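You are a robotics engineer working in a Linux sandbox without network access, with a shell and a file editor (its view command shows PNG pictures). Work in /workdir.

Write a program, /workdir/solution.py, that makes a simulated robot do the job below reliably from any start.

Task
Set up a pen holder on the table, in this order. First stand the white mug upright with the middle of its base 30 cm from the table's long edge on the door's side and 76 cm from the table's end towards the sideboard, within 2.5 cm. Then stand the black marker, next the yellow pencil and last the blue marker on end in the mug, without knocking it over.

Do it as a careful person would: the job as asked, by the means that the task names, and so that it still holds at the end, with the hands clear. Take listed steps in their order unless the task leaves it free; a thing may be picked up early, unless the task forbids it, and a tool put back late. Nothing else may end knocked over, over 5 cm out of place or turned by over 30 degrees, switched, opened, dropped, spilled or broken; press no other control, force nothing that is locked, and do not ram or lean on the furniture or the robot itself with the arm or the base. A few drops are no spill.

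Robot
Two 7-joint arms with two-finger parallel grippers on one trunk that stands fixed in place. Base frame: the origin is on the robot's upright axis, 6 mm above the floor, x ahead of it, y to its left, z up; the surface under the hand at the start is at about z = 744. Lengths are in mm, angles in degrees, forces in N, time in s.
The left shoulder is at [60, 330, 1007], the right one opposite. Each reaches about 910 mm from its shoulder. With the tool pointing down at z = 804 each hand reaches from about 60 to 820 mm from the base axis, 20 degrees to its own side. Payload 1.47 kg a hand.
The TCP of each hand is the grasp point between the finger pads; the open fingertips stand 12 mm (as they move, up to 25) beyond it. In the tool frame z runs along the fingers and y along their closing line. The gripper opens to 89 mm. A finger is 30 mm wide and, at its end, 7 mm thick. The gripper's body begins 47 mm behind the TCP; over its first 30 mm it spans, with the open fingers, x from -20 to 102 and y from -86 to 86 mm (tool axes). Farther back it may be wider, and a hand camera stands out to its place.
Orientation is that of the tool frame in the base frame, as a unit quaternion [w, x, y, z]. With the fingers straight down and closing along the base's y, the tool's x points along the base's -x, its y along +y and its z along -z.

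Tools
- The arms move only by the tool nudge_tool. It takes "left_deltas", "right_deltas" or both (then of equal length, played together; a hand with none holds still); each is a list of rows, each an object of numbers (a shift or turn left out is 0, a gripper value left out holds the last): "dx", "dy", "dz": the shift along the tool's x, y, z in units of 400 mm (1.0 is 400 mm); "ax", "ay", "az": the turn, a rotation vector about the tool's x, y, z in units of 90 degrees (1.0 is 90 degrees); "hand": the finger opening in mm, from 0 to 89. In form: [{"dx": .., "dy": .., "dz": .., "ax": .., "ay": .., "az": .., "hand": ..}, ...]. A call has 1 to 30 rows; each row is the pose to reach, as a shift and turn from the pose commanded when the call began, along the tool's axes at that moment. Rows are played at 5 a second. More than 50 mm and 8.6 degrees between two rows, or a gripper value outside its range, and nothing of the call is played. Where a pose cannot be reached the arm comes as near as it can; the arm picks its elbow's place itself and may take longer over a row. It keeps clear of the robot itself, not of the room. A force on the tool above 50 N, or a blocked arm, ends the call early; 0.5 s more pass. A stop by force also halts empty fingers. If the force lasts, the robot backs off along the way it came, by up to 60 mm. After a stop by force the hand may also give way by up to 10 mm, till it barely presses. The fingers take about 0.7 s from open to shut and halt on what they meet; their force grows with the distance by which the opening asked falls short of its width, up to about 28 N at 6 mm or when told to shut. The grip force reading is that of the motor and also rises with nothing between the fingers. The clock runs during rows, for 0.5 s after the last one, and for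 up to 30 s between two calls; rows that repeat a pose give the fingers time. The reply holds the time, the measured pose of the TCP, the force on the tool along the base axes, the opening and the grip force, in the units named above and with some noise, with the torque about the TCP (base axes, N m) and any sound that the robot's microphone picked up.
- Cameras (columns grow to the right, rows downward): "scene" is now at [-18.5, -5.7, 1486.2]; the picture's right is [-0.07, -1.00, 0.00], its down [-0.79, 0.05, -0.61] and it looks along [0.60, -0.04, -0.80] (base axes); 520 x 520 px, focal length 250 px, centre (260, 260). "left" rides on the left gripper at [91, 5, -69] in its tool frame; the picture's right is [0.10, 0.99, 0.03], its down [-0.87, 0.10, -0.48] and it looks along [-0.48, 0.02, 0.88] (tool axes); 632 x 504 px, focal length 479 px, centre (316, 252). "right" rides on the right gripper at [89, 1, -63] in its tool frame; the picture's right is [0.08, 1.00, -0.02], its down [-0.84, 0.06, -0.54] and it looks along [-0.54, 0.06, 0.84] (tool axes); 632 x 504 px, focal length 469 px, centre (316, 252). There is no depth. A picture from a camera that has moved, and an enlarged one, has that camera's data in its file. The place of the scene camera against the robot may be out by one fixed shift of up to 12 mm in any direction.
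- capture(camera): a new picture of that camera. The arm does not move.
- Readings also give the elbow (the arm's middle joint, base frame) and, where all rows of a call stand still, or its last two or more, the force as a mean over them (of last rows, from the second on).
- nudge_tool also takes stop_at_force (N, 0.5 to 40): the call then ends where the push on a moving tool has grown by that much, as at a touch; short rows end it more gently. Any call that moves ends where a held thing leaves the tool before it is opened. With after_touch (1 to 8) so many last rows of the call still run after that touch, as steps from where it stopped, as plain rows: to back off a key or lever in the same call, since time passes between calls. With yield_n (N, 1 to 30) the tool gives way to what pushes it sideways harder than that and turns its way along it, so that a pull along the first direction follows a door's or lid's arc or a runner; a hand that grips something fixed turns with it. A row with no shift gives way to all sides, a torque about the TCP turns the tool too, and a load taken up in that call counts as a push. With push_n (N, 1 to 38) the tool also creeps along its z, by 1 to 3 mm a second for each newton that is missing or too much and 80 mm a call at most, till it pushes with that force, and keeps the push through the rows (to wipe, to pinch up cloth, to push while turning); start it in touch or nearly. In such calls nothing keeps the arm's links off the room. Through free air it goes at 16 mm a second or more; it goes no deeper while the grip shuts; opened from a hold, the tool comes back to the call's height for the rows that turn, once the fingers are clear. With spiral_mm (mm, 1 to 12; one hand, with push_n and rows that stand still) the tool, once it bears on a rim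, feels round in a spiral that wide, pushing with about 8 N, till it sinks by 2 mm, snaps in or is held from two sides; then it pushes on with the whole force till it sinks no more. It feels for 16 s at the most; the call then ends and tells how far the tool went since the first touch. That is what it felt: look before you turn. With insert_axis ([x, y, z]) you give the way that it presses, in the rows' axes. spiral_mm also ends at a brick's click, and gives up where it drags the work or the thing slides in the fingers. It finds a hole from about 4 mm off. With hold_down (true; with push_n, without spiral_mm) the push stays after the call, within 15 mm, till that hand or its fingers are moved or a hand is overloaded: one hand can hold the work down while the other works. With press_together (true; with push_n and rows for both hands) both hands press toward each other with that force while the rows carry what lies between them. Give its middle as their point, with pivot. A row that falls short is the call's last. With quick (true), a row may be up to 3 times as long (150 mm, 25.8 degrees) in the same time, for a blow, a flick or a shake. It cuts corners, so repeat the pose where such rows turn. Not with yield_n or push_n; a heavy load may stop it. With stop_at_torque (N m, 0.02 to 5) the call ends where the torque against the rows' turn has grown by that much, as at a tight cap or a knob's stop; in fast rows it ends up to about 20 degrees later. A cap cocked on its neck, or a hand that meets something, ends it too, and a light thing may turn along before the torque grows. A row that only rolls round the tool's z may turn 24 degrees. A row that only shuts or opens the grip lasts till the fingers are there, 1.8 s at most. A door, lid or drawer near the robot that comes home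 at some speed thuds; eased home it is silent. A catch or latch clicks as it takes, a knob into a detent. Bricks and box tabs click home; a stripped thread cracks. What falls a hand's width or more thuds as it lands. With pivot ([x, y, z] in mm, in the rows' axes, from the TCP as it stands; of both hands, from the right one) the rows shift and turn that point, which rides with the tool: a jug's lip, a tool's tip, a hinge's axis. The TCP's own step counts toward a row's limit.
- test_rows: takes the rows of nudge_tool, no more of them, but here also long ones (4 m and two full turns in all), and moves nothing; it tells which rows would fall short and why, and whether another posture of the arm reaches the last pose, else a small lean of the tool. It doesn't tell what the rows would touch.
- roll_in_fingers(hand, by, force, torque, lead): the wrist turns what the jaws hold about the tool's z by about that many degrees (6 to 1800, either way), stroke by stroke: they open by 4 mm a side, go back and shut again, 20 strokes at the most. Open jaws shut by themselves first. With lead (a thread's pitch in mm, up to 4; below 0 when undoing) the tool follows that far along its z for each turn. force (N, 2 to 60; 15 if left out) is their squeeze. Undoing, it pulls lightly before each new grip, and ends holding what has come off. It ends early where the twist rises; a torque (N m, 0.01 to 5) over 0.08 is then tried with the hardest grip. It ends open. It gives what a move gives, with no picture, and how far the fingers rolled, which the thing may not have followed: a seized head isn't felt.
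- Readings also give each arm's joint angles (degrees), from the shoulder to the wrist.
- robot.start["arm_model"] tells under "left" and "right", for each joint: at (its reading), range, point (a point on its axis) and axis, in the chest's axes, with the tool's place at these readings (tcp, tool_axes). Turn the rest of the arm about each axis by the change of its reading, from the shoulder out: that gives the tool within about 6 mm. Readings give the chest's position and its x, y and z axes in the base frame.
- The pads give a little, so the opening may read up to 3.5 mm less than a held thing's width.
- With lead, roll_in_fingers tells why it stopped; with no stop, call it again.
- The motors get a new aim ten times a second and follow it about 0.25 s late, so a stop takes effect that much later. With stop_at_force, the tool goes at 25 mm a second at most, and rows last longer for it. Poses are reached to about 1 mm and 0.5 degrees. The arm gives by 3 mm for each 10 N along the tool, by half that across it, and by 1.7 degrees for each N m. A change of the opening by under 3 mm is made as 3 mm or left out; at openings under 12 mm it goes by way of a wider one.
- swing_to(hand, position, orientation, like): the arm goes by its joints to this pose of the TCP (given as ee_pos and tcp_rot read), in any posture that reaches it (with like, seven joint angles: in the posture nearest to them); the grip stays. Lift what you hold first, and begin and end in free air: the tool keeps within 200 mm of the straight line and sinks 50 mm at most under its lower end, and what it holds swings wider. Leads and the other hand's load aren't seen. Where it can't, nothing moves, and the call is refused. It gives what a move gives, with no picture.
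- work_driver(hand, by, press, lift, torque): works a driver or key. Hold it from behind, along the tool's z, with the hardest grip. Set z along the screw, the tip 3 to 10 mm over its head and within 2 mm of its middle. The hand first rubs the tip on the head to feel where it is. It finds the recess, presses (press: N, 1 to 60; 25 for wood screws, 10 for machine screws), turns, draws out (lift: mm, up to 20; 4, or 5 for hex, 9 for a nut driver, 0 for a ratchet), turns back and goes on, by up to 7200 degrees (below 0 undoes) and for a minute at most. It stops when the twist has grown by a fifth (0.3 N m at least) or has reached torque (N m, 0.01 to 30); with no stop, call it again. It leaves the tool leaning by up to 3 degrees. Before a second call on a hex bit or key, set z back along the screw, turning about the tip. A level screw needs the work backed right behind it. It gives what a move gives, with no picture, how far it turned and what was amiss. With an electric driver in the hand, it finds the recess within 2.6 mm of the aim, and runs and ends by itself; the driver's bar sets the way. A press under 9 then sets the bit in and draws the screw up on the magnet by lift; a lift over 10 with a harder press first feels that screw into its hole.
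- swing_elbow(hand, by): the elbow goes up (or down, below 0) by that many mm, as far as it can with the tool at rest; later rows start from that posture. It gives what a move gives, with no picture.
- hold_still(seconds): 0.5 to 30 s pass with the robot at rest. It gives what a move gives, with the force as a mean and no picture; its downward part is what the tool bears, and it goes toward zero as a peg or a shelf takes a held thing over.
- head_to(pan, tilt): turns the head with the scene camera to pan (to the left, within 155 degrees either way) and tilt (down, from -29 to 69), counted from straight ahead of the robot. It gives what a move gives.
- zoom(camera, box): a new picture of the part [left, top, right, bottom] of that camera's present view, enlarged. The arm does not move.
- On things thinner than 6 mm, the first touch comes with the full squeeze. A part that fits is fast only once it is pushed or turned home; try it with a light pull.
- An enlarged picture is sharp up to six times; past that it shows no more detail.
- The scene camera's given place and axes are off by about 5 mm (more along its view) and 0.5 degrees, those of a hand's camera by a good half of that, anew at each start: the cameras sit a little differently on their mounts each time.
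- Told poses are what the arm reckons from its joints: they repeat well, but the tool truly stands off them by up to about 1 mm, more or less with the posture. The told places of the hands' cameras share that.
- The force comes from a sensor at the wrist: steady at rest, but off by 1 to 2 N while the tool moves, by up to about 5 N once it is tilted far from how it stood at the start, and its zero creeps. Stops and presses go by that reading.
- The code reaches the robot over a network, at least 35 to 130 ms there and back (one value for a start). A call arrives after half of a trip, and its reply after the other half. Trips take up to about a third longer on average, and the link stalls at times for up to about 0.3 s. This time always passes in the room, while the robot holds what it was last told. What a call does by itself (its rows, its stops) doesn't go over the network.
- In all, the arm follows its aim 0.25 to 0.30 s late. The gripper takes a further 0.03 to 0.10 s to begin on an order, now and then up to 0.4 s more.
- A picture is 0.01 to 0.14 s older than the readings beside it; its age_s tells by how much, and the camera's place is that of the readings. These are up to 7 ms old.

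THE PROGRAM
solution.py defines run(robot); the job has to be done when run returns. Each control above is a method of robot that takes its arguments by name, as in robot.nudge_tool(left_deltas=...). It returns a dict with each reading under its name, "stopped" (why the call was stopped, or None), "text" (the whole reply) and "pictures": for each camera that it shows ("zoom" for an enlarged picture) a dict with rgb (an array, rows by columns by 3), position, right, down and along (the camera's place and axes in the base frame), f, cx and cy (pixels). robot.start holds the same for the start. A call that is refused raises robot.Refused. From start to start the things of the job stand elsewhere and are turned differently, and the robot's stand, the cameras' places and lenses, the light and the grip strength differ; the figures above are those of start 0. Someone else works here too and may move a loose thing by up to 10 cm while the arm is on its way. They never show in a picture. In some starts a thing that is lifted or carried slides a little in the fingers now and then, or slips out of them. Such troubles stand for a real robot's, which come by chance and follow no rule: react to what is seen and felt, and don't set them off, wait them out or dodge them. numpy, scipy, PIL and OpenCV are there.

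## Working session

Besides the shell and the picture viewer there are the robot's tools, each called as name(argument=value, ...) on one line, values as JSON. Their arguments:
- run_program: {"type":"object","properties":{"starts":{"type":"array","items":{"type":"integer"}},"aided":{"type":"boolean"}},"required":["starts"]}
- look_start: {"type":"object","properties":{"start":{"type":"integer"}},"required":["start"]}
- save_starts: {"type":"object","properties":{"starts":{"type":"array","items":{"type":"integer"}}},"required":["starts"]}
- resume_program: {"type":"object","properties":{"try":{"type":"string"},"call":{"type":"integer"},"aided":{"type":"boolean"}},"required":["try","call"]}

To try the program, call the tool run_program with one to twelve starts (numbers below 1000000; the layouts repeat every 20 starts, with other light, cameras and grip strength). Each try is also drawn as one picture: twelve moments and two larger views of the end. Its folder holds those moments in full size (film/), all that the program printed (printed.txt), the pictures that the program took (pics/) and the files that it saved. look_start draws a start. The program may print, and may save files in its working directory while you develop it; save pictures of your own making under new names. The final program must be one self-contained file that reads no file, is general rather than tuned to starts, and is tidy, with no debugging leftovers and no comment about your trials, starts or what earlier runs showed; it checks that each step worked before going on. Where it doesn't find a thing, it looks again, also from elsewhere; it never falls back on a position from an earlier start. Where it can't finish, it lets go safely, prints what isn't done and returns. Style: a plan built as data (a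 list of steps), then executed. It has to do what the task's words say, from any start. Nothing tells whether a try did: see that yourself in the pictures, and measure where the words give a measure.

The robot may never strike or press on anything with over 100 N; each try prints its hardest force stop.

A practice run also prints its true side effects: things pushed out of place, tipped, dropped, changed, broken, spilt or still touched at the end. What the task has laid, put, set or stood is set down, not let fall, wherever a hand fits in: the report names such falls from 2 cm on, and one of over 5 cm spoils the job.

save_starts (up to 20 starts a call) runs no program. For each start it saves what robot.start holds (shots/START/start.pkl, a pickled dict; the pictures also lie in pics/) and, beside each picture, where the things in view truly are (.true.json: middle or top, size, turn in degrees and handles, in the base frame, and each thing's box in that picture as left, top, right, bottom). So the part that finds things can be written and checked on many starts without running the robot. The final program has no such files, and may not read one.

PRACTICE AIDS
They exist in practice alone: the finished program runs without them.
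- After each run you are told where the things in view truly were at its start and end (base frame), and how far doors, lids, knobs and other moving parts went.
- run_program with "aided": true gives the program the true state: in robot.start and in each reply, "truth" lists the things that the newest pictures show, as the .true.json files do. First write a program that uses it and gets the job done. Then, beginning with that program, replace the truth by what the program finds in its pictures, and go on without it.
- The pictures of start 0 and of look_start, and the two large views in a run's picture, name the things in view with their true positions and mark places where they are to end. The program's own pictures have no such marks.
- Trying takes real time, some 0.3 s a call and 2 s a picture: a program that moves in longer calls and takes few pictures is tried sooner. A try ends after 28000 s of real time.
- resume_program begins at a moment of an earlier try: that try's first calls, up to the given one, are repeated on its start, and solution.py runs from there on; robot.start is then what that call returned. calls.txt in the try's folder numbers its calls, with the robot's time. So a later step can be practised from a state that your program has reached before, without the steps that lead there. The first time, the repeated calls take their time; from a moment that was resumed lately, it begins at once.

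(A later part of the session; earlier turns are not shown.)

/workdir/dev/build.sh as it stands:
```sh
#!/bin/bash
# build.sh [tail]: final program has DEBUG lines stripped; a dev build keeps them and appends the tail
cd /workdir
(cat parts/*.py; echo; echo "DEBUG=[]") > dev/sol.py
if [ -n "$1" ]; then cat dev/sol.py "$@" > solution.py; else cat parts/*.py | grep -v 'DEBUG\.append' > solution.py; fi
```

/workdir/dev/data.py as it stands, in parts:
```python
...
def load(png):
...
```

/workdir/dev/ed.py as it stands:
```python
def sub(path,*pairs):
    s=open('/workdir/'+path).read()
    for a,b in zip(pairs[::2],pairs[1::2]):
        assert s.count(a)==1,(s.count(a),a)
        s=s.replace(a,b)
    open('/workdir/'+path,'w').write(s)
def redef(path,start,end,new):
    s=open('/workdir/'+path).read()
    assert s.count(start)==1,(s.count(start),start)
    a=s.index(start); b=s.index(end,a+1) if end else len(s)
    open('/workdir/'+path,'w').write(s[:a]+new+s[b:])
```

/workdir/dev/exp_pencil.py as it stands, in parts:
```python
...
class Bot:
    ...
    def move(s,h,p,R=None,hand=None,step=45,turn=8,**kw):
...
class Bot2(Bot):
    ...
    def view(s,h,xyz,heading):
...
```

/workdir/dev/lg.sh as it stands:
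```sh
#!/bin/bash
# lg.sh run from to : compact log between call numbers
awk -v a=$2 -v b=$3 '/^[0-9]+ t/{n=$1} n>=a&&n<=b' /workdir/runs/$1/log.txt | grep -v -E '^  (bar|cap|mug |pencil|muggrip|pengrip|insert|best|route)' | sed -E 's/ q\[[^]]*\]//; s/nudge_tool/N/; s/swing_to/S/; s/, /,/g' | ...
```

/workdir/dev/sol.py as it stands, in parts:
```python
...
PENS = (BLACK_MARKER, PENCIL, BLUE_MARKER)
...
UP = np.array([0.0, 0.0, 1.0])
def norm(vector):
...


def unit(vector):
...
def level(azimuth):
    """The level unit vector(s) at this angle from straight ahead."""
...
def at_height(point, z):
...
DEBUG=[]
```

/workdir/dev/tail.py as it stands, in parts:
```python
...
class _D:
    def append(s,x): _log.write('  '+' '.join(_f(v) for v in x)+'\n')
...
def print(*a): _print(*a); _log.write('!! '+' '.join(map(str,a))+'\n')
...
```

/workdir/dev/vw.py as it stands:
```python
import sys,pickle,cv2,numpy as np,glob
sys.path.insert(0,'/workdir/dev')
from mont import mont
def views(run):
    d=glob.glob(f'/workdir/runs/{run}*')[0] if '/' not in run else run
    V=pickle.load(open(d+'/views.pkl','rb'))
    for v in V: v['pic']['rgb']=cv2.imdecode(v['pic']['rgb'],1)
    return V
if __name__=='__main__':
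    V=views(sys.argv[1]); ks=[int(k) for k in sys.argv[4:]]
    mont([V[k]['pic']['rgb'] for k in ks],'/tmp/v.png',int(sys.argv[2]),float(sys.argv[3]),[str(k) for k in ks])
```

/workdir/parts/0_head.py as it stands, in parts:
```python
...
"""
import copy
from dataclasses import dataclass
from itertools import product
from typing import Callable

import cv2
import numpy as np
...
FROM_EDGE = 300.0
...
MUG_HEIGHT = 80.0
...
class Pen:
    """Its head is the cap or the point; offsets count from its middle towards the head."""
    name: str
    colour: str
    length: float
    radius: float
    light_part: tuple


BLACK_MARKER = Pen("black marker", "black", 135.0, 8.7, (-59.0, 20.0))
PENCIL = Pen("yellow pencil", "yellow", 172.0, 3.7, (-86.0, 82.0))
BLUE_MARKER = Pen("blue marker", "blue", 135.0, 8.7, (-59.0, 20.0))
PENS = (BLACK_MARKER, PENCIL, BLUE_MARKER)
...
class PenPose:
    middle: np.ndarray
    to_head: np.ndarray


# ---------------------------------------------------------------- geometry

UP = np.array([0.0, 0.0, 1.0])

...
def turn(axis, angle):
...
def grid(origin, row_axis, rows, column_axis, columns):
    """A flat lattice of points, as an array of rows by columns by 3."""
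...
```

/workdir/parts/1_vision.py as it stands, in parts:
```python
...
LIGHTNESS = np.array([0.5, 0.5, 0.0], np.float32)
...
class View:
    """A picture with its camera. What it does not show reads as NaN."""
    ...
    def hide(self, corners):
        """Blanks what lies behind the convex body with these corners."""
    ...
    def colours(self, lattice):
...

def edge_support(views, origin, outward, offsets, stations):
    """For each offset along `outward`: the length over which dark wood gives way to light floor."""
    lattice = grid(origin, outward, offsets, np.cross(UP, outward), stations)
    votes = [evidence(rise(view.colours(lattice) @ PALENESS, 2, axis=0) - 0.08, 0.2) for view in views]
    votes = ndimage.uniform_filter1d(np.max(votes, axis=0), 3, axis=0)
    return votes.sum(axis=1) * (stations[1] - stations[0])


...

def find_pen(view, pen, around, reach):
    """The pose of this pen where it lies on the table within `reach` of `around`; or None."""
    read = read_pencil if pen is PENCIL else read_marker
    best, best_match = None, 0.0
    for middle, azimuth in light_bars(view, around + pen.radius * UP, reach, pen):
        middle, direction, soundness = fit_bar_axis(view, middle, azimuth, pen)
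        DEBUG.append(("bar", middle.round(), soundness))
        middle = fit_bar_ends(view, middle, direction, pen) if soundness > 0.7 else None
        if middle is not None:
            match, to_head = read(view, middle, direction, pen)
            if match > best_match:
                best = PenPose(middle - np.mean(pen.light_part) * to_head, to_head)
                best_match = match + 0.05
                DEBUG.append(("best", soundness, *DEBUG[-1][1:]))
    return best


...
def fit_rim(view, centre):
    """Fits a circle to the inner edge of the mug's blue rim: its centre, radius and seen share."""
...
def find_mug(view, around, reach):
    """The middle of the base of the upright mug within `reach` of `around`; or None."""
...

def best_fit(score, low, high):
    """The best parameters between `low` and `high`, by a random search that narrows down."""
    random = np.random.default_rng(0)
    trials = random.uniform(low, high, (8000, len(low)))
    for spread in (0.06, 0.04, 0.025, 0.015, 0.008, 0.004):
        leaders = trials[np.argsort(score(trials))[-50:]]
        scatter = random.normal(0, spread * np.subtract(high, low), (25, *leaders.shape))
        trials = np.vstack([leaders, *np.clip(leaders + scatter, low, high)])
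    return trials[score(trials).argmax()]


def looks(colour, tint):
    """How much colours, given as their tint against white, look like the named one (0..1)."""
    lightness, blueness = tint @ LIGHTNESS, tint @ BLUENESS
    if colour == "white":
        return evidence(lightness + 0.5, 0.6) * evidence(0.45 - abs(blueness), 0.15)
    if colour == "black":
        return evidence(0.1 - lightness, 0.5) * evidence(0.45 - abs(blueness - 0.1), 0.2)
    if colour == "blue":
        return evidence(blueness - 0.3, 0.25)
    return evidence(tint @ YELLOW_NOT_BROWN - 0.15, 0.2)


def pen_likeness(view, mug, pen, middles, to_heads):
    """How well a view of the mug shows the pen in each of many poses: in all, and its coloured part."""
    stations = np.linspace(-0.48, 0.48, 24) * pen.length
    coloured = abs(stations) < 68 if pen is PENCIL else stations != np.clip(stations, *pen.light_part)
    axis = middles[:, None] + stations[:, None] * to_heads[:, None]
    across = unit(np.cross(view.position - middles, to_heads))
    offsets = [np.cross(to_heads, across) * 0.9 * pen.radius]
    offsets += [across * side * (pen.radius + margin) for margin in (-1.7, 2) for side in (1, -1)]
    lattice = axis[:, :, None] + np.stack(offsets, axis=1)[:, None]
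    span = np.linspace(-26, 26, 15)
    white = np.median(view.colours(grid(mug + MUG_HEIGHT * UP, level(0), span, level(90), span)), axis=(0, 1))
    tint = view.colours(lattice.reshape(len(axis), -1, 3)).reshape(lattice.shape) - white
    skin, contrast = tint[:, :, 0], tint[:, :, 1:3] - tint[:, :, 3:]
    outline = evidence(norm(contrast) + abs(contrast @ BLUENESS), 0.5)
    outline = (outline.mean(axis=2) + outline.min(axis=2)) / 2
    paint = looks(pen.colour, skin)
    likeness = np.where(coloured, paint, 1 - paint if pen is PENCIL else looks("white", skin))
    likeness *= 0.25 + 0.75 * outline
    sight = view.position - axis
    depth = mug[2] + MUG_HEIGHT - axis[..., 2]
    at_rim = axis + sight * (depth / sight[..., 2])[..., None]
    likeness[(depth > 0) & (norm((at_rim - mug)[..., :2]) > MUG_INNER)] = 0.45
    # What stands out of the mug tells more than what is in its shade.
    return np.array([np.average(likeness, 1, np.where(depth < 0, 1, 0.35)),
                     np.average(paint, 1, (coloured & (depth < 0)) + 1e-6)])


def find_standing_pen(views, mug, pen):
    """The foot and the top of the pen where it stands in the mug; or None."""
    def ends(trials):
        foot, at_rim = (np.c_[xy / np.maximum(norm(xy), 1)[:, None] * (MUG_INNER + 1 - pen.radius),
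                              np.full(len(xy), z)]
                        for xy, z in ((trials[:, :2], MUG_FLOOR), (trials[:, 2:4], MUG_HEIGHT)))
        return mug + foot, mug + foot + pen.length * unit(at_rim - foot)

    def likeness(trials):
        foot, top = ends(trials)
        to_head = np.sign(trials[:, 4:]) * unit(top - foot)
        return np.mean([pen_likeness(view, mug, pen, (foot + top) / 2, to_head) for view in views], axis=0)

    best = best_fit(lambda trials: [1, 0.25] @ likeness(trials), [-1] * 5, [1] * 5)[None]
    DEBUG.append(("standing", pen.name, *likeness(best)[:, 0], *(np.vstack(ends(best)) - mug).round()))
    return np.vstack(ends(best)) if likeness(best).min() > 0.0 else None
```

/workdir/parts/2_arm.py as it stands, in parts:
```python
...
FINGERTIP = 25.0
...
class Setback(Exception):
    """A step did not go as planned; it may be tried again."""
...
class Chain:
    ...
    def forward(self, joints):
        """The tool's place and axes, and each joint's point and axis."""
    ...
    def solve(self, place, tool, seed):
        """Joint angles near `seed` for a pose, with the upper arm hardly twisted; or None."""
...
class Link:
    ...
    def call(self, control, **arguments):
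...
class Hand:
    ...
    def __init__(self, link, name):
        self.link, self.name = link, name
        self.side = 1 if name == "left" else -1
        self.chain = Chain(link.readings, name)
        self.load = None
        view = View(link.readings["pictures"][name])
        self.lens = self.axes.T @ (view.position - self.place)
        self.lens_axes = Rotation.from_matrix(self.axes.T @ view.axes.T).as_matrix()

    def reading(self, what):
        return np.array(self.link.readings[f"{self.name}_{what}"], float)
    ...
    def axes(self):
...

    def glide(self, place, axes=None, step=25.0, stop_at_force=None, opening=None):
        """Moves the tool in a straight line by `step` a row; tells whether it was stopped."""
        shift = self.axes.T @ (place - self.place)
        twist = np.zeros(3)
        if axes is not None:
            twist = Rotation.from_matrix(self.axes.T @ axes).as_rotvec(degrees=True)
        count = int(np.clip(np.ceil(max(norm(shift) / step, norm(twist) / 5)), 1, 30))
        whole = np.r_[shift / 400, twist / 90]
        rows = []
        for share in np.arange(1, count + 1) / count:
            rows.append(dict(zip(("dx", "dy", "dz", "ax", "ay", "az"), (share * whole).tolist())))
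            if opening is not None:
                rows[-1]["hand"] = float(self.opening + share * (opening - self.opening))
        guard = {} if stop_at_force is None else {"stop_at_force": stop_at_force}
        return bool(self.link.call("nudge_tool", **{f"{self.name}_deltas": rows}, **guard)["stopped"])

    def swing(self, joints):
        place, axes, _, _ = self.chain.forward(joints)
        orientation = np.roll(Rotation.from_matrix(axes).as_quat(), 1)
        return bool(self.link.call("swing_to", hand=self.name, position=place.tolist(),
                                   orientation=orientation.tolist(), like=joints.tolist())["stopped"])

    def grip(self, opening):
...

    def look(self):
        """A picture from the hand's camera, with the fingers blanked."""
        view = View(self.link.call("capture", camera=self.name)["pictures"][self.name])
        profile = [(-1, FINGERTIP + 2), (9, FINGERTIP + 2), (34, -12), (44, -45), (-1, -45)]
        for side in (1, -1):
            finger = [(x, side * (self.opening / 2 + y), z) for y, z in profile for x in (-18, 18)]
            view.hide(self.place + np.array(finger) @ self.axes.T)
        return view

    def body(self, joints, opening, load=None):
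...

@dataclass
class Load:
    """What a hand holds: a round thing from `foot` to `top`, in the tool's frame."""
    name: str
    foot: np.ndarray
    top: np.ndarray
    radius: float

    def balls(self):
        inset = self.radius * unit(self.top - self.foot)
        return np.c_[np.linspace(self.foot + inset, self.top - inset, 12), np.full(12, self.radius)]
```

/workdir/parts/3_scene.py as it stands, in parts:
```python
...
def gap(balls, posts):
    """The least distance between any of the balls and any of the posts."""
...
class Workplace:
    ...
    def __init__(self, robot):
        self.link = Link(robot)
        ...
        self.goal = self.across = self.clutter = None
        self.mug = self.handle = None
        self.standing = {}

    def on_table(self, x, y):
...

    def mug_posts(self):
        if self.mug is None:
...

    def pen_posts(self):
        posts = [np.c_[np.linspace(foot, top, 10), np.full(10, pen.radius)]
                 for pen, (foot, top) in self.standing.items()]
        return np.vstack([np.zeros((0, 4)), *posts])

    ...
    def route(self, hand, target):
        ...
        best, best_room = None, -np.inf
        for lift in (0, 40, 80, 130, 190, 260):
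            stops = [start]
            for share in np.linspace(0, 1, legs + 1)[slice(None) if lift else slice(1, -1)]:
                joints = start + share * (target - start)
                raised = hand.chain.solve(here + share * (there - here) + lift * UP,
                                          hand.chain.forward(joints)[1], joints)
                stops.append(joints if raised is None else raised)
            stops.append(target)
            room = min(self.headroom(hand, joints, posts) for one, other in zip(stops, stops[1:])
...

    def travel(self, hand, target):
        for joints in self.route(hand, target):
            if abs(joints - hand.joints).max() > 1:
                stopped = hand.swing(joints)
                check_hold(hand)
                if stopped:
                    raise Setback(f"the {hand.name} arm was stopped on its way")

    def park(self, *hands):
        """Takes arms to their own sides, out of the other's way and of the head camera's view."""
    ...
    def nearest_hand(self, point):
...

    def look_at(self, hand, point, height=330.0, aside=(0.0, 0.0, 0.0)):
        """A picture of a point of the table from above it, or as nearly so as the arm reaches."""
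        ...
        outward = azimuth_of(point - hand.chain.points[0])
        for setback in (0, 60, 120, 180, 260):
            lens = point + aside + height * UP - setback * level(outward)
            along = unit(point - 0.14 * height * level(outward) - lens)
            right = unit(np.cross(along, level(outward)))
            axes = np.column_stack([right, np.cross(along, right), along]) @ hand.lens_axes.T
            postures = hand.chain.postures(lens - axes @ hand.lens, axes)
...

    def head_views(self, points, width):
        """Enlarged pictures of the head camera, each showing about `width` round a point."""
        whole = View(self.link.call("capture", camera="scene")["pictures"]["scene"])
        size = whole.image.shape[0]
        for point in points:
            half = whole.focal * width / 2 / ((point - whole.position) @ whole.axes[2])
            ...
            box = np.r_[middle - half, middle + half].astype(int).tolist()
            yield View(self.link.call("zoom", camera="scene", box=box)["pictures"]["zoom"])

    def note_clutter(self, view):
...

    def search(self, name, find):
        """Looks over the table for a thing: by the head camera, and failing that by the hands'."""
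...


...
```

```bash
cd /workdir && sed -i 's/likeness(best).min() > 0.0/likeness(best).min() >= 0.0/' parts/1_vision.py; dev/build.sh dev/tail.py; python3 dev/t4.py 009 010 011 | sed 's/ yel [0-9]*\/[0-9] e99//'
```

```text
_start0  bla 78/71 e4 blu 65/0 e4 |NOMUG
_start1  bla 91/100 e4 blu 58/0 e32 | bla 92/99 e4 yel 61/51 e4 blu 60/0 e32
_start2  bla 82/66 e3 blu 68/0 e2 | bla 80/69 e4 yel 89/100 e3 blu 68/0 e4
_start3  bla 72/95 e3 blu 67/0 e3 | bla 76/82 e1 yel 88/100 e3 blu 68/0 e2
_start4  bla 84/75 e5 blu 65/0 e5 | bla 83/72 e4 yel 79/76 e3 blu 65/0 e5
_start5  bla 76/52 e7 blu 64/0 e8 | bla 80/64 e4 yel 94/100 e6 blu 66/0 e4
_start6  bla 74/74 e3 blu 60/0 e13 | bla 68/65 e4 yel 88/100 e2 blu 59/0 e8
_start7  bla 76/37 e8 blu 66/0 e8 | bla 75/57 e3 yel 82/83 e3 blu 66/0 e4
start10  bla 95/99 e8 blu 54/13 e40 | bla 94/99 e8 yel 90/100 e7 blu 54/16 e40 | bla 94/100 e8 yel 90/99 e7 blu 73/75 e6
start11 
start12  bla 73/50 e6 blu 68/0 e7 | bla 69/47 e7 yel 92/100 e7 blu 66/0 e6 | bla 55/94 e17 yel 82/91 e4 blu 62/57 e7
start13  bla 81/81 e4 blu 58/0 e9 | bla 83/90 e7 yel 85/100 e5 blu 54/32 e15 | bla 72/96 e14 yel 84/100 e3 blu 75/71 e1
start14  bla 86/65 e3 blu 69/0 e3 | bla 74/89 e4 yel 93/100 e2 blu 71/3 e4 | bla 75/65 e6 yel 87/100 e4 blu 80/75 e4
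start15  bla 81/100 e4 blu 70/0 e4 | bla 80/99 e5 yel 92/100 e6 blu 70/7 e5
start16 
start17  bla 78/74 e2 blu 54/0 e13 | bla 72/63 e3 yel 87/98 e3 blu 53/25 e7
start18  bla 64/73 e14 blu 94/100 e2 | bla 63/97 e33 yel 92/100 e3 blu 93/100 e4 | bla 78/81 e4 yel 92/100 e2 blu 92/100 e2
start19  bla 70/98 e4 blu 63/0 e1 | bla 71/97 e4 yel 92/100 e2 blu 64/0 e4 | bla 75/88 e4 yel 87/93 e5 blu 69/100 e3
_start8  bla 66/99 e4 blu 61/0 e3 | bla 68/100 e3 yel 82/100 e3 blu 61/0 e3 | bla 60/100 e7 yel 81/98 e5 blu 74/88 e6
_start9 
0.6179370880126953
```

```bash
cd /workdir && python3 - <<'E'
import sys; sys.path.insert(0,'dev')
from ed import *
open('parts/1_vision.py','a').write('''def find_held_pen(view, mug, pen, pinch, hinge, ends):
    """The foot and the top of a pen that may have slid from `ends`, or swung about the pinch; or None."""
    to_foot = unit(ends[0] - ends[1])
    arm = (ends.mean(axis=0) - pinch) @ to_foot

    def poses(trials):
        cos, sin, _ = level(trials[:, :1]).T[..., None][:, 0]
        along = cos * to_foot + sin * np.cross(hinge, to_foot)
        return pinch + (arm + trials[:, 1:2]) * along + trials[:, 2:3] * np.cross(hinge, along), along

    def likeness(trials):
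        middles, along = poses(trials)
        return pen_likeness(view, mug, pen, middles, np.sign(trials[:, 3:]) * along)[0]

    fits = np.array([best_fit(likeness, [-swing, -8, -5, -1], [swing, 12, 5, 1]) for swing in (12, 120)])
    scores = likeness(fits) - [0, 0.04]
    DEBUG.append(("heldfit", fits[:, :3].round(1).tolist(), scores.round(2).tolist()))
    middle, along = (values[scores.argmax()] for values in poses(fits))
    return middle + np.outer([0.5, -0.5], pen.length * along) if scores.max() > 0.0 else None


''')
sub('parts/1_vision.py','''        cos, sin, _ = level(trials[:, :1]).T[..., None][:, 0]
        along = cos * to_foot + sin * np.cross(hinge, to_foot)
''','''        along = level(trials[:, 0]) @ [to_foot, np.cross(hinge, to_foot), hinge]
''')
E
dev/build.sh dev/tail.py; cat > dev/t6.py <<'E'
import sys,re,glob,time; sys.path.insert(0,'/workdir/dev')
from vw import *
import sol; from sol import *
np.set_printoptions(precision=1,suppress=True)
for d in sorted(sum((glob.glob(f'/workdir/runs/{a}*') for a in sys.argv[1:]),[])):
    V=views(d); L=open(d+'/log.txt').read(); out=[]
    for k,k2 in zip(map(int,re.findall(r'above.* view(\d+)\n',L)),map(int,re.findall(r'floor.* view(\d+)\n',L))):
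        v=V[k]; head=View(v['pic']); m=[t for t in v['truth'] if t['name'][0]=='e'][0]; mug=at_height(np.array(m['centre'])-16*level(m['yaw']),v['z'])
        c,r,sh=fit_rim(head,mug+80*UP); seen=find_mug(head,mug,40); mt=max(x[-1] for x in sol.DEBUG[-3:])
        if seen is None: out.append(f'NOMUG {mt:.2f}'); continue
        head.position+=mug-seen; c,r,sh=fit_rim(head,mug+80*UP)
        h2=View(V[k2]['pic']); h2.position+=mug-seen; c2,r2,sh2=fit_rim(h2,mug+80*UP)
        h,l=[(h,l) for h,l in v['loads'].items() if l][0]; pen=[p for p in PENS if p.name==l['name']][0]
        r=v['read']; A=Rotation.from_quat(np.roll(r[h+'_tcp_rot'],-1)).as_matrix(); p=np.array(r[h+'_ee_pos'])
        ends=p+np.array([l['foot'],l['top']])@A.T; u=unit(ends[0]-ends[1]); n=np.cross(A[:,1],u)
        e=find_held_pen(head,mug,pen,ends[1]+22*u,A[:,1],ends); D=sol.DEBUG[-1]
        t=min((t for t in v['truth']),key=lambda t:norm(ends.mean(0)-t['centre'])); er=e.mean(0)-t['centre']
        out.append(f"m{mt:.2f} {sh:.2f}/{sh2:.2f} d{norm(c2-c):.0f} s{D[2][0]:.2f}/{D[2][1]:.2f} ang{D[1][0][0]} a{er@u:.0f} n{er@n:.0f}")
    print(d[-7:],' | '.join(out))
E
python3 dev/t6.py 011
```

```text
start10 m1.41 0.86/0.52 d0 s0.80/0.76 ang-1.8 a-1 n1 | m1.30 0.77/0.72 d0 s0.96/0.92 ang0.2 a0 n-2 | m1.40 0.86/0.71 d0 s0.90/0.86 ang1.3 a-7 n-2
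start11 
start12 m1.60 0.84/0.57 d1 s0.61/0.57 ang-2.1 a-3 n2 | m1.36 0.80/0.66 d1 s0.95/0.91 ang0.1 a8 n0 | m1.27 0.78/0.24 d1 s0.50/0.46 ang-1.6 a3 n-1
start13 m1.50 0.91/0.49 d1 s0.81/0.77 ang-4.2 a7 n0 | m1.33 0.81/0.59 d0 s0.91/0.87 ang-1.5 a4 n-1 | m1.01 0.68/0.31 d1 s0.73/0.69 ang0.6 a-5 n1
start14 m1.83 0.93/0.59 d1 s0.61/0.61 ang-3.6 a-78 n50 | m1.55 0.84/0.74 d0 s0.97/0.93 ang-0.7 a5 n-3 | m1.27 0.80/0.18 d2 s0.55/0.51 ang-2.1 a-4 n-2
start15 m1.88 0.96/0.57 d0 s0.69/0.65 ang1.1 a-4 n-0 | m1.60 0.82/0.68 d0 s0.90/0.86 ang-0.6 a6 n-2 | m1.67 0.86/0.76 d0 s0.74/0.70 ang1.7 a0 n-2
start16 
start17 m1.84 0.93/0.44 d0 s0.82/0.78 ang0.6 a0 n-3 | m1.41 0.76/0.53 d0 s0.88/0.84 ang0.3 a-1 n2
start18 m1.59 0.92/0.59 d1 s0.72/0.68 ang-0.8 a4 n1 | m1.56 0.88/0.78 d0 s0.93/0.89 ang0.7 a8 n-0 | m1.48 0.83/0.68 d0 s0.28/0.38 ang5.8 a-40 n-49
start19 m1.67 0.91/0.52 d0 s0.68/0.64 ang0.2 a-7 n1 | m1.35 0.80/0.67 d0 s0.94/0.90 ang0.6 a-1 n-1 | m1.30 0.80/0.52 d1 s0.84/0.80 ang-0.2 a-5 n1 | m1.37 0.81/0.68 d0 s0.74/0.70 ang-0.6 a-7 n2
_start8 m1.86 0.92/0.50 d1 s0.69/0.65 ang-2.2 a-2 n1 | m1.55 0.87/0.74 d0 s0.98/0.94 ang-0.5 a1 n1 | m1.50 0.83/0.63 d1 s0.73/0.69 ang-1.7 a-4 n-0
_start9 
```

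```bash
cd /workdir && python3 - <<'E'
import sys; sys.path.insert(0,'dev')
from ed import *
# ---- head
sub('parts/0_head.py','''import copy
from dataclasses import dataclass
from itertools import product
''','''import copy
from collections import Counter
from dataclasses import dataclass
from functools import partial
from itertools import product
''',
'''    """Its head is the cap or the point; offsets count from its middle towards the head."""''',
'''    """`light_part` counts from the middle towards the head, which is the cap or the point.

    `lanes` are the azimuths at which the pen best leans on the mug's rim to leave the others room.
    """''',
'''    light_part: tuple
''','''    light_part: tuple
    lanes: tuple
    lean: float
''',
'''"black", 135.0, 8.7, (-59.0, 20.0))''','''"black", 135.0, 8.7, (-59.0, 20.0), lanes=(0,), lean=9.0)''',
'''(-86.0, 82.0))''','''(-86.0, 82.0), lanes=(180,), lean=4.0)''',
'''"blue", 135.0, 8.7, (-59.0, 20.0))''','''"blue", 135.0, 8.7, (-59.0, 20.0), lanes=(90, -90), lean=9.0)''',
'''    to_head: np.ndarray

''','''    to_head: np.ndarray

    def ends(self, pen):
        return self.middle + np.outer([-0.5, 0.5], pen.length * self.to_head)

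''')
s=open('parts/1_vision.py').read()
a=s.index('def best_fit('); b=s.index('def looks(')
open('parts/0_head.py','a').write(s[a:b]); open('parts/1_vision.py','w').write(s[:a]+s[b:])
# ---- vision
sub('parts/1_vision.py','def find_pen(view, pen, around, reach):','def find_pen(pen, view, around, reach):',
'''    return np.vstack(ends(best)) if likeness(best).min() >= 0.0 else None''',
'''    shape, paint = likeness(best)[:, 0]
    return np.vstack(ends(best)) if shape > 0.55 and shape + paint > 1 else None''',
'''    """How well a view of the mug shows the pen in each of many poses: in all, and its coloured part."""''',
'''    """How well a view of the mug shows the pen in each of many poses: its shape, and its paint."""''',
'''def edge_support(''','''def picture_shift(first, second, around):
    """How far the wood's grain lies in the second view from where it is in the first; or None."""
    step, margin = 0.5, 50
    span = np.arange(-90.0, 90.0, step)
    grains = []
    for view in (first, second):
        shade = view.colours(grid(around, level(0), span, level(90), span)) @ LIGHTNESS
        grains.append(np.nan_to_num(cv2.GaussianBlur(shade, (0, 0), 2) - cv2.GaussianBlur(shade, (0, 0), 9)))
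    match = cv2.matchTemplate(grains[1], grains[0][margin:-margin, margin:-margin], cv2.TM_CCOEFF_NORMED)
    peak = np.array(np.unravel_index(match.argmax(), match.shape))
    DEBUG.append(("shift", match.max(), (peak - margin) * step))
    return np.r_[(peak - margin) * step, 0] if match.max() > 0.5 else None


def edge_support(''')
redef('parts/1_vision.py','def find_held_pen(',None,'''def find_held_pen(view, mug, pen, pinch, hinge, ends):
    """The foot and the top of a held pen; None if it has slid or swung far from `ends`."""
    to_foot = unit(ends[0] - ends[1])
    arm = (ends.mean(axis=0) - pinch) @ to_foot

    def poses(trials):
        along = level(trials[:, 0]) @ [to_foot, np.cross(hinge, to_foot), hinge]
        return pinch + (arm + trials[:, 1:2]) * along + trials[:, 2:3] * np.cross(hinge, along), along

    def likeness(trials):
        middles, along = poses(trials)
        return pen_likeness(view, mug, pen, middles, np.sign(trials[:, 3:]) * along)[0]

    fits = np.array([best_fit(likeness, [-12, -8, -5, -1], [12, 12, 5, 1]),
                     best_fit(likeness, [-120, -60, -5, -1], [45, 12, 5, 1])])
    near, far = likeness(fits)
    DEBUG.append(("heldfit", fits[:, :3].round(1).tolist(), near, far))
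    if near < max(0.27, far - 0.12):
        return None
    middle, along = (values[0] for values in poses(fits * [1, 0, 1, 1]))
    return middle + np.outer([0.5, -0.5], pen.length * along)


def mug_has_moved(view, mug):
    """Whether a view in which the mug may be partly hidden speaks against its being there."""
    found = find_mug(view, mug, 110)
    if found is not None:
        return norm(found - mug) > 7
    return fit_rim(view, mug + MUG_HEIGHT * UP)[2] < 0.15


''')
# ---- arm
sub('parts/2_arm.py','''        self.lens_axes = Rotation.from_matrix(self.axes.T @ view.axes.T).as_matrix()
''','''        self.lens_axes = Rotation.from_matrix(self.axes.T @ view.axes.T).as_matrix()
        self.lens_error = np.zeros(3)
''',
'''    def look(self):
        """A picture from the hand's camera, with the fingers blanked."""
        view = View(self.link.call("capture", camera=self.name)["pictures"][self.name])
        profile = [(-1, FINGERTIP + 2), (9, FINGERTIP + 2), (34, -12), (44, -45), (-1, -45)]
        for side in (1, -1):
            finger = [(x, side * (self.opening / 2 + y), z) for y, z in profile for x in (-18, 18)]
            view.hide(self.place + np.array(finger) @ self.axes.T)
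        return view
''','''    def take(self, load, width):
        """Shuts the fingers on a load that should hold them about `width` apart."""
        before = self.opening
        self.grip(0)
        if abs(self.opening - width) > 4.5:
            if self.opening > 2:
                self.grip(before)
            raise Setback(f"the fingers did not get hold of the {load.name}")
        self.load = load

    def check_hold(self):
        if self.load is not None and self.opening < 2:
            name, self.load = self.load.name, None
            raise Setback(f"the {name} has slipped out of the fingers")

    def in_base(self, points):
        return self.place + np.asarray(points) @ self.axes.T

    def in_tool(self, points):
        return (np.asarray(points) - self.place) @ self.axes

    def look(self):
        """A picture from the hand's camera, with the fingers blanked."""
        view = View(self.link.call("capture", camera=self.name)["pictures"][self.name])
        view.position += self.axes @ self.lens_error
        profile = [(-1, FINGERTIP + 2), (9, FINGERTIP + 2), (34, -12), (44, -45), (-1, -45)]
        for side in (1, -1):
            view.hide(self.in_base([(x, side * (self.opening / 2 + y), z)
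                                    for y, z in profile for x in (-18, 18)]))
        return view
''',
'''        return bool(self.link.call("nudge_tool", **{f"{self.name}_deltas": rows}, **guard)["stopped"])
''','''        return self.move("nudge_tool", **{f"{self.name}_deltas": rows}, **guard)
''',
'''        return bool(self.link.call("swing_to", hand=self.name, position=place.tolist(),
                                   orientation=orientation.tolist(), like=joints.tolist())["stopped"])
''','''        return self.move("swing_to", hand=self.name, position=place.tolist(),
                         orientation=orientation.tolist(), like=joints.tolist())
''',
'''    def glide(self''','''    def move(self, control, **arguments):
        """Makes a move and sees that the load is still held; tells whether it was stopped."""
        stopped = self.link.call(control, **arguments)["stopped"]
        if self.load is not None and self.opening < 2:
            name, self.load = self.load.name, None
            raise Setback(f"the {name} has slipped out of the fingers")
        return bool(stopped)

    def glide(self''',
'''    def check_hold(self):
        if self.load is not None and self.opening < 2:
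            name, self.load = self.load.name, None
            raise Setback(f"the {name} has slipped out of the fingers")

''','')
redef('parts/2_arm.py','@dataclass\nclass Load',None,'''@dataclass
class Load:
    """What a hand holds: a round thing whose `ends` are its foot and its top in the tool's frame."""
    name: str
    ends: np.ndarray
    radius: float

    @property
    def slant(self):
        """The tool's slant at which the load lies level."""
        x, _, z = self.ends[0] - self.ends[1]
        return np.degrees(np.arctan2(z, x))

    def balls(self):
        foot, top = self.ends
        inset = self.radius * unit(top - foot)
        return np.c_[np.linspace(foot + inset, top - inset, 16), np.full(16, self.radius)]


''')
# ---- scene
sub('parts/3_scene.py','''        self.mug = self.handle = None
        self.standing = {}
''','''        self.head_error = np.zeros(3)
        self.mug = self.handle = None
        self.lying = {}  # the poses of the pens on the table
        self.standing = {}  # the feet and tops of the pens in the mug, counted from its base
        self.lifted = set()
        self.failed_grips = Counter()
''',
'''        posts = [np.c_[np.linspace(foot, top, 10), np.full(10, pen.radius)]
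                 for pen, (foot, top) in self.standing.items()]''','''        posts = [np.c_[self.mug + np.linspace(foot, top, 16), np.full(16, pen.radius)]
                 for pen, (foot, top) in self.standing.items() if self.mug is not None]''',
'''        for lift in (0, 40, 80, 130, 190, 260):
            stops = [start]
            for share in np.linspace(0, 1, legs + 1)[slice(None) if lift else slice(1, -1)]:
                joints = start + share * (target - start)
                raised = hand.chain.solve(here + share * (there - here) + lift * UP,
                                          hand.chain.forward(joints)[1], joints)
                stops.append(joints if raised is None else raised)
''','''        for lift in (0, 40, 80, 120, 160, 200, 240, 290, 350):
            lowest = min(here[2], there[2]) + lift
            stops = [start]
            for share in np.linspace(0, 1, legs + 1):
                joints, place = start + share * (target - start), here + share * (there - here)
                if 0 < share < 1 or place[2] < lowest - 5:
                    raised = hand.chain.solve(at_height(place, max(place[2], lowest)),
                                              hand.chain.forward(joints)[1], joints)
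                    stops.append(joints if raised is None else raised)
''',
'''            if abs(joints - hand.joints).max() > 1:
                stopped = hand.swing(joints)
                check_hold(hand)
                if stopped:
                    raise Setback(f"the {hand.name} arm was stopped on its way")
''','''            if abs(joints - hand.joints).max() > 1 and hand.swing(joints):
                raise Setback(f"the {hand.name} arm was stopped on its way")
''',
'height=330.0, aside=(0.0, 0.0, 0.0)):','height=330.0, twist=0.0):',
'''        for setback in (0, 60, 120, 180, 260):
            lens = point + aside + height * UP - setback * level(outward)''','''        for shortfall in (0, 60, 120, 180, 260):
            lens = point + height * UP - shortfall * level(outward)''',
'''            axes = np.column_stack([right, np.cross(along, right), along]) @ hand.lens_axes.T''',
'''            axes = turn(UP, twist) @ np.column_stack([right, np.cross(along, right), along]) @ hand.lens_axes.T''',
'''        size = whole.image.shape[0]
        for point in points:''','''        size, views = whole.image.shape[0], []
        for point in points:''',
'''            yield View(self.link.call("zoom", camera="scene", box=box)["pictures"]["zoom"])
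''','''            views.append(View(self.link.call("zoom", camera="scene", box=box)["pictures"]["zoom"]))
            views[-1].position += self.head_error
        return views
''')
redef('parts/3_scene.py','    def search(',None,'''    def overview(self):
        """The head camera's views of the table with the arms aside, each with its middle."""
        self.park(*self.hands)
        points = [self.beside_goal(-70, offset) for offset in (0, 370, -370)]
        return list(zip(self.head_views(points, 680), points))

    def search(self, name, find):
        """Looks over the table for a thing: by the head camera, and failing that by the hands'."""
        found = first_find(find, self.overview())
        if found is None:
            points = (self.beside_goal(*at) for at in product((-170, 60), (0, 260, 500, -260, -500)))
            found = first_find(find, ((self.look_at(self.nearest_hand(point), point, 420), point)
                                      for point in points))
        if found is None:
            raise Setback(f"the {name} is not to be seen")
        return found

    def bare_spot(self, hand, around, spread, room, posts):
        """The point near `around` within easy reach that has most room, of which `room` is enough."""
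        span = np.linspace(-spread, spread, 15)
        spots = grid(around, self.across, span, np.cross(UP, self.across), span).reshape(-1, 3)

        def merit(spot):
            from_edge = FROM_EDGE + (spot - self.goal) @ self.across
            reach = norm((spot - hand.chain.points[0])[:2])
            return (min(gap(np.r_[spot, 0][None], posts), from_edge, room)
                    - abs(reach - np.clip(reach, 380, 640)) - 0.05 * norm(spot - around))

        return max(spots, key=merit)


def first_find(find, sights):
    """What `find` gives in the first of the views, each with its middle, that shows the thing."""
    finds = (find(view, middle, 300) for view, middle in sights)
    return next((found for found in finds if found is not None), None)


''')
sub('parts/3_scene.py','''    def mug_posts(self):''','''    def beside_goal(self, beyond, to_left):
        return self.goal + beyond * self.across + to_left * np.cross(UP, self.across)

    def mug_posts(self):''')
E
dev/lg.sh 011_start11 40 46 | cut -c1-140;  grep -n -B3 -A1 '!!' runs/011_start19/log.txt | head -5 | sed -E 's/ q\[[^]]*\]//' | cut -c1-140
```

```text
40 t71.6 N left [377.3,-346.8,821.3] w31.9 F[-0.1,0.1,-0.4]
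41 t73.2 N left [377.4,-347.0,825.1] w10.4 F[0.8,0.9,3.4]
42 t75.8 N left [382.0,-344.0,849.9] w8.7 F[0.6,-0.4,2.3]
43 t77.3 N left [389.8,-338.9,851.2] w8.7 F[-0.8,-0.1,0.8] STOP touch
!! stand the mug on its place: the mug met something on its way
44 t80.5 N left [391.2,-339.1,951.7] w8.7 F[-0.4,0.3,-1.7]
45 t82.7 S left [354.0,-25.8,986.5] w8.7 F[0.0,0.4,-1.7]
46 t84.4 S left [316.7,287.5,1021.8] w8.4 F[0.0,0.0,-1.6]
70-43 t72.8 nudge_tool left [384.0, -256.5, 851.6] w5.2 F[-0.2, -0.9, 1.0]
71-44 t80.8 nudge_tool left [567.1, -274.8, 852.1] w4.8 F[-1.3, -0.7, 1.0]
72-45 t85.0 nudge_tool left [590.6, -195.8, 852.6] w3.6 F[-0.3, -0.7, 1.1] STOP touch
73:!! stand the mug on its place: the mug met something on its way
74-46 t86.2 nudge_tool left [590.7, -195.8, 884.7] w0.0 F[-0.6, -0.6, -0.7] STOP stopped in row 4 (left hand): the held thing left the tool;
```

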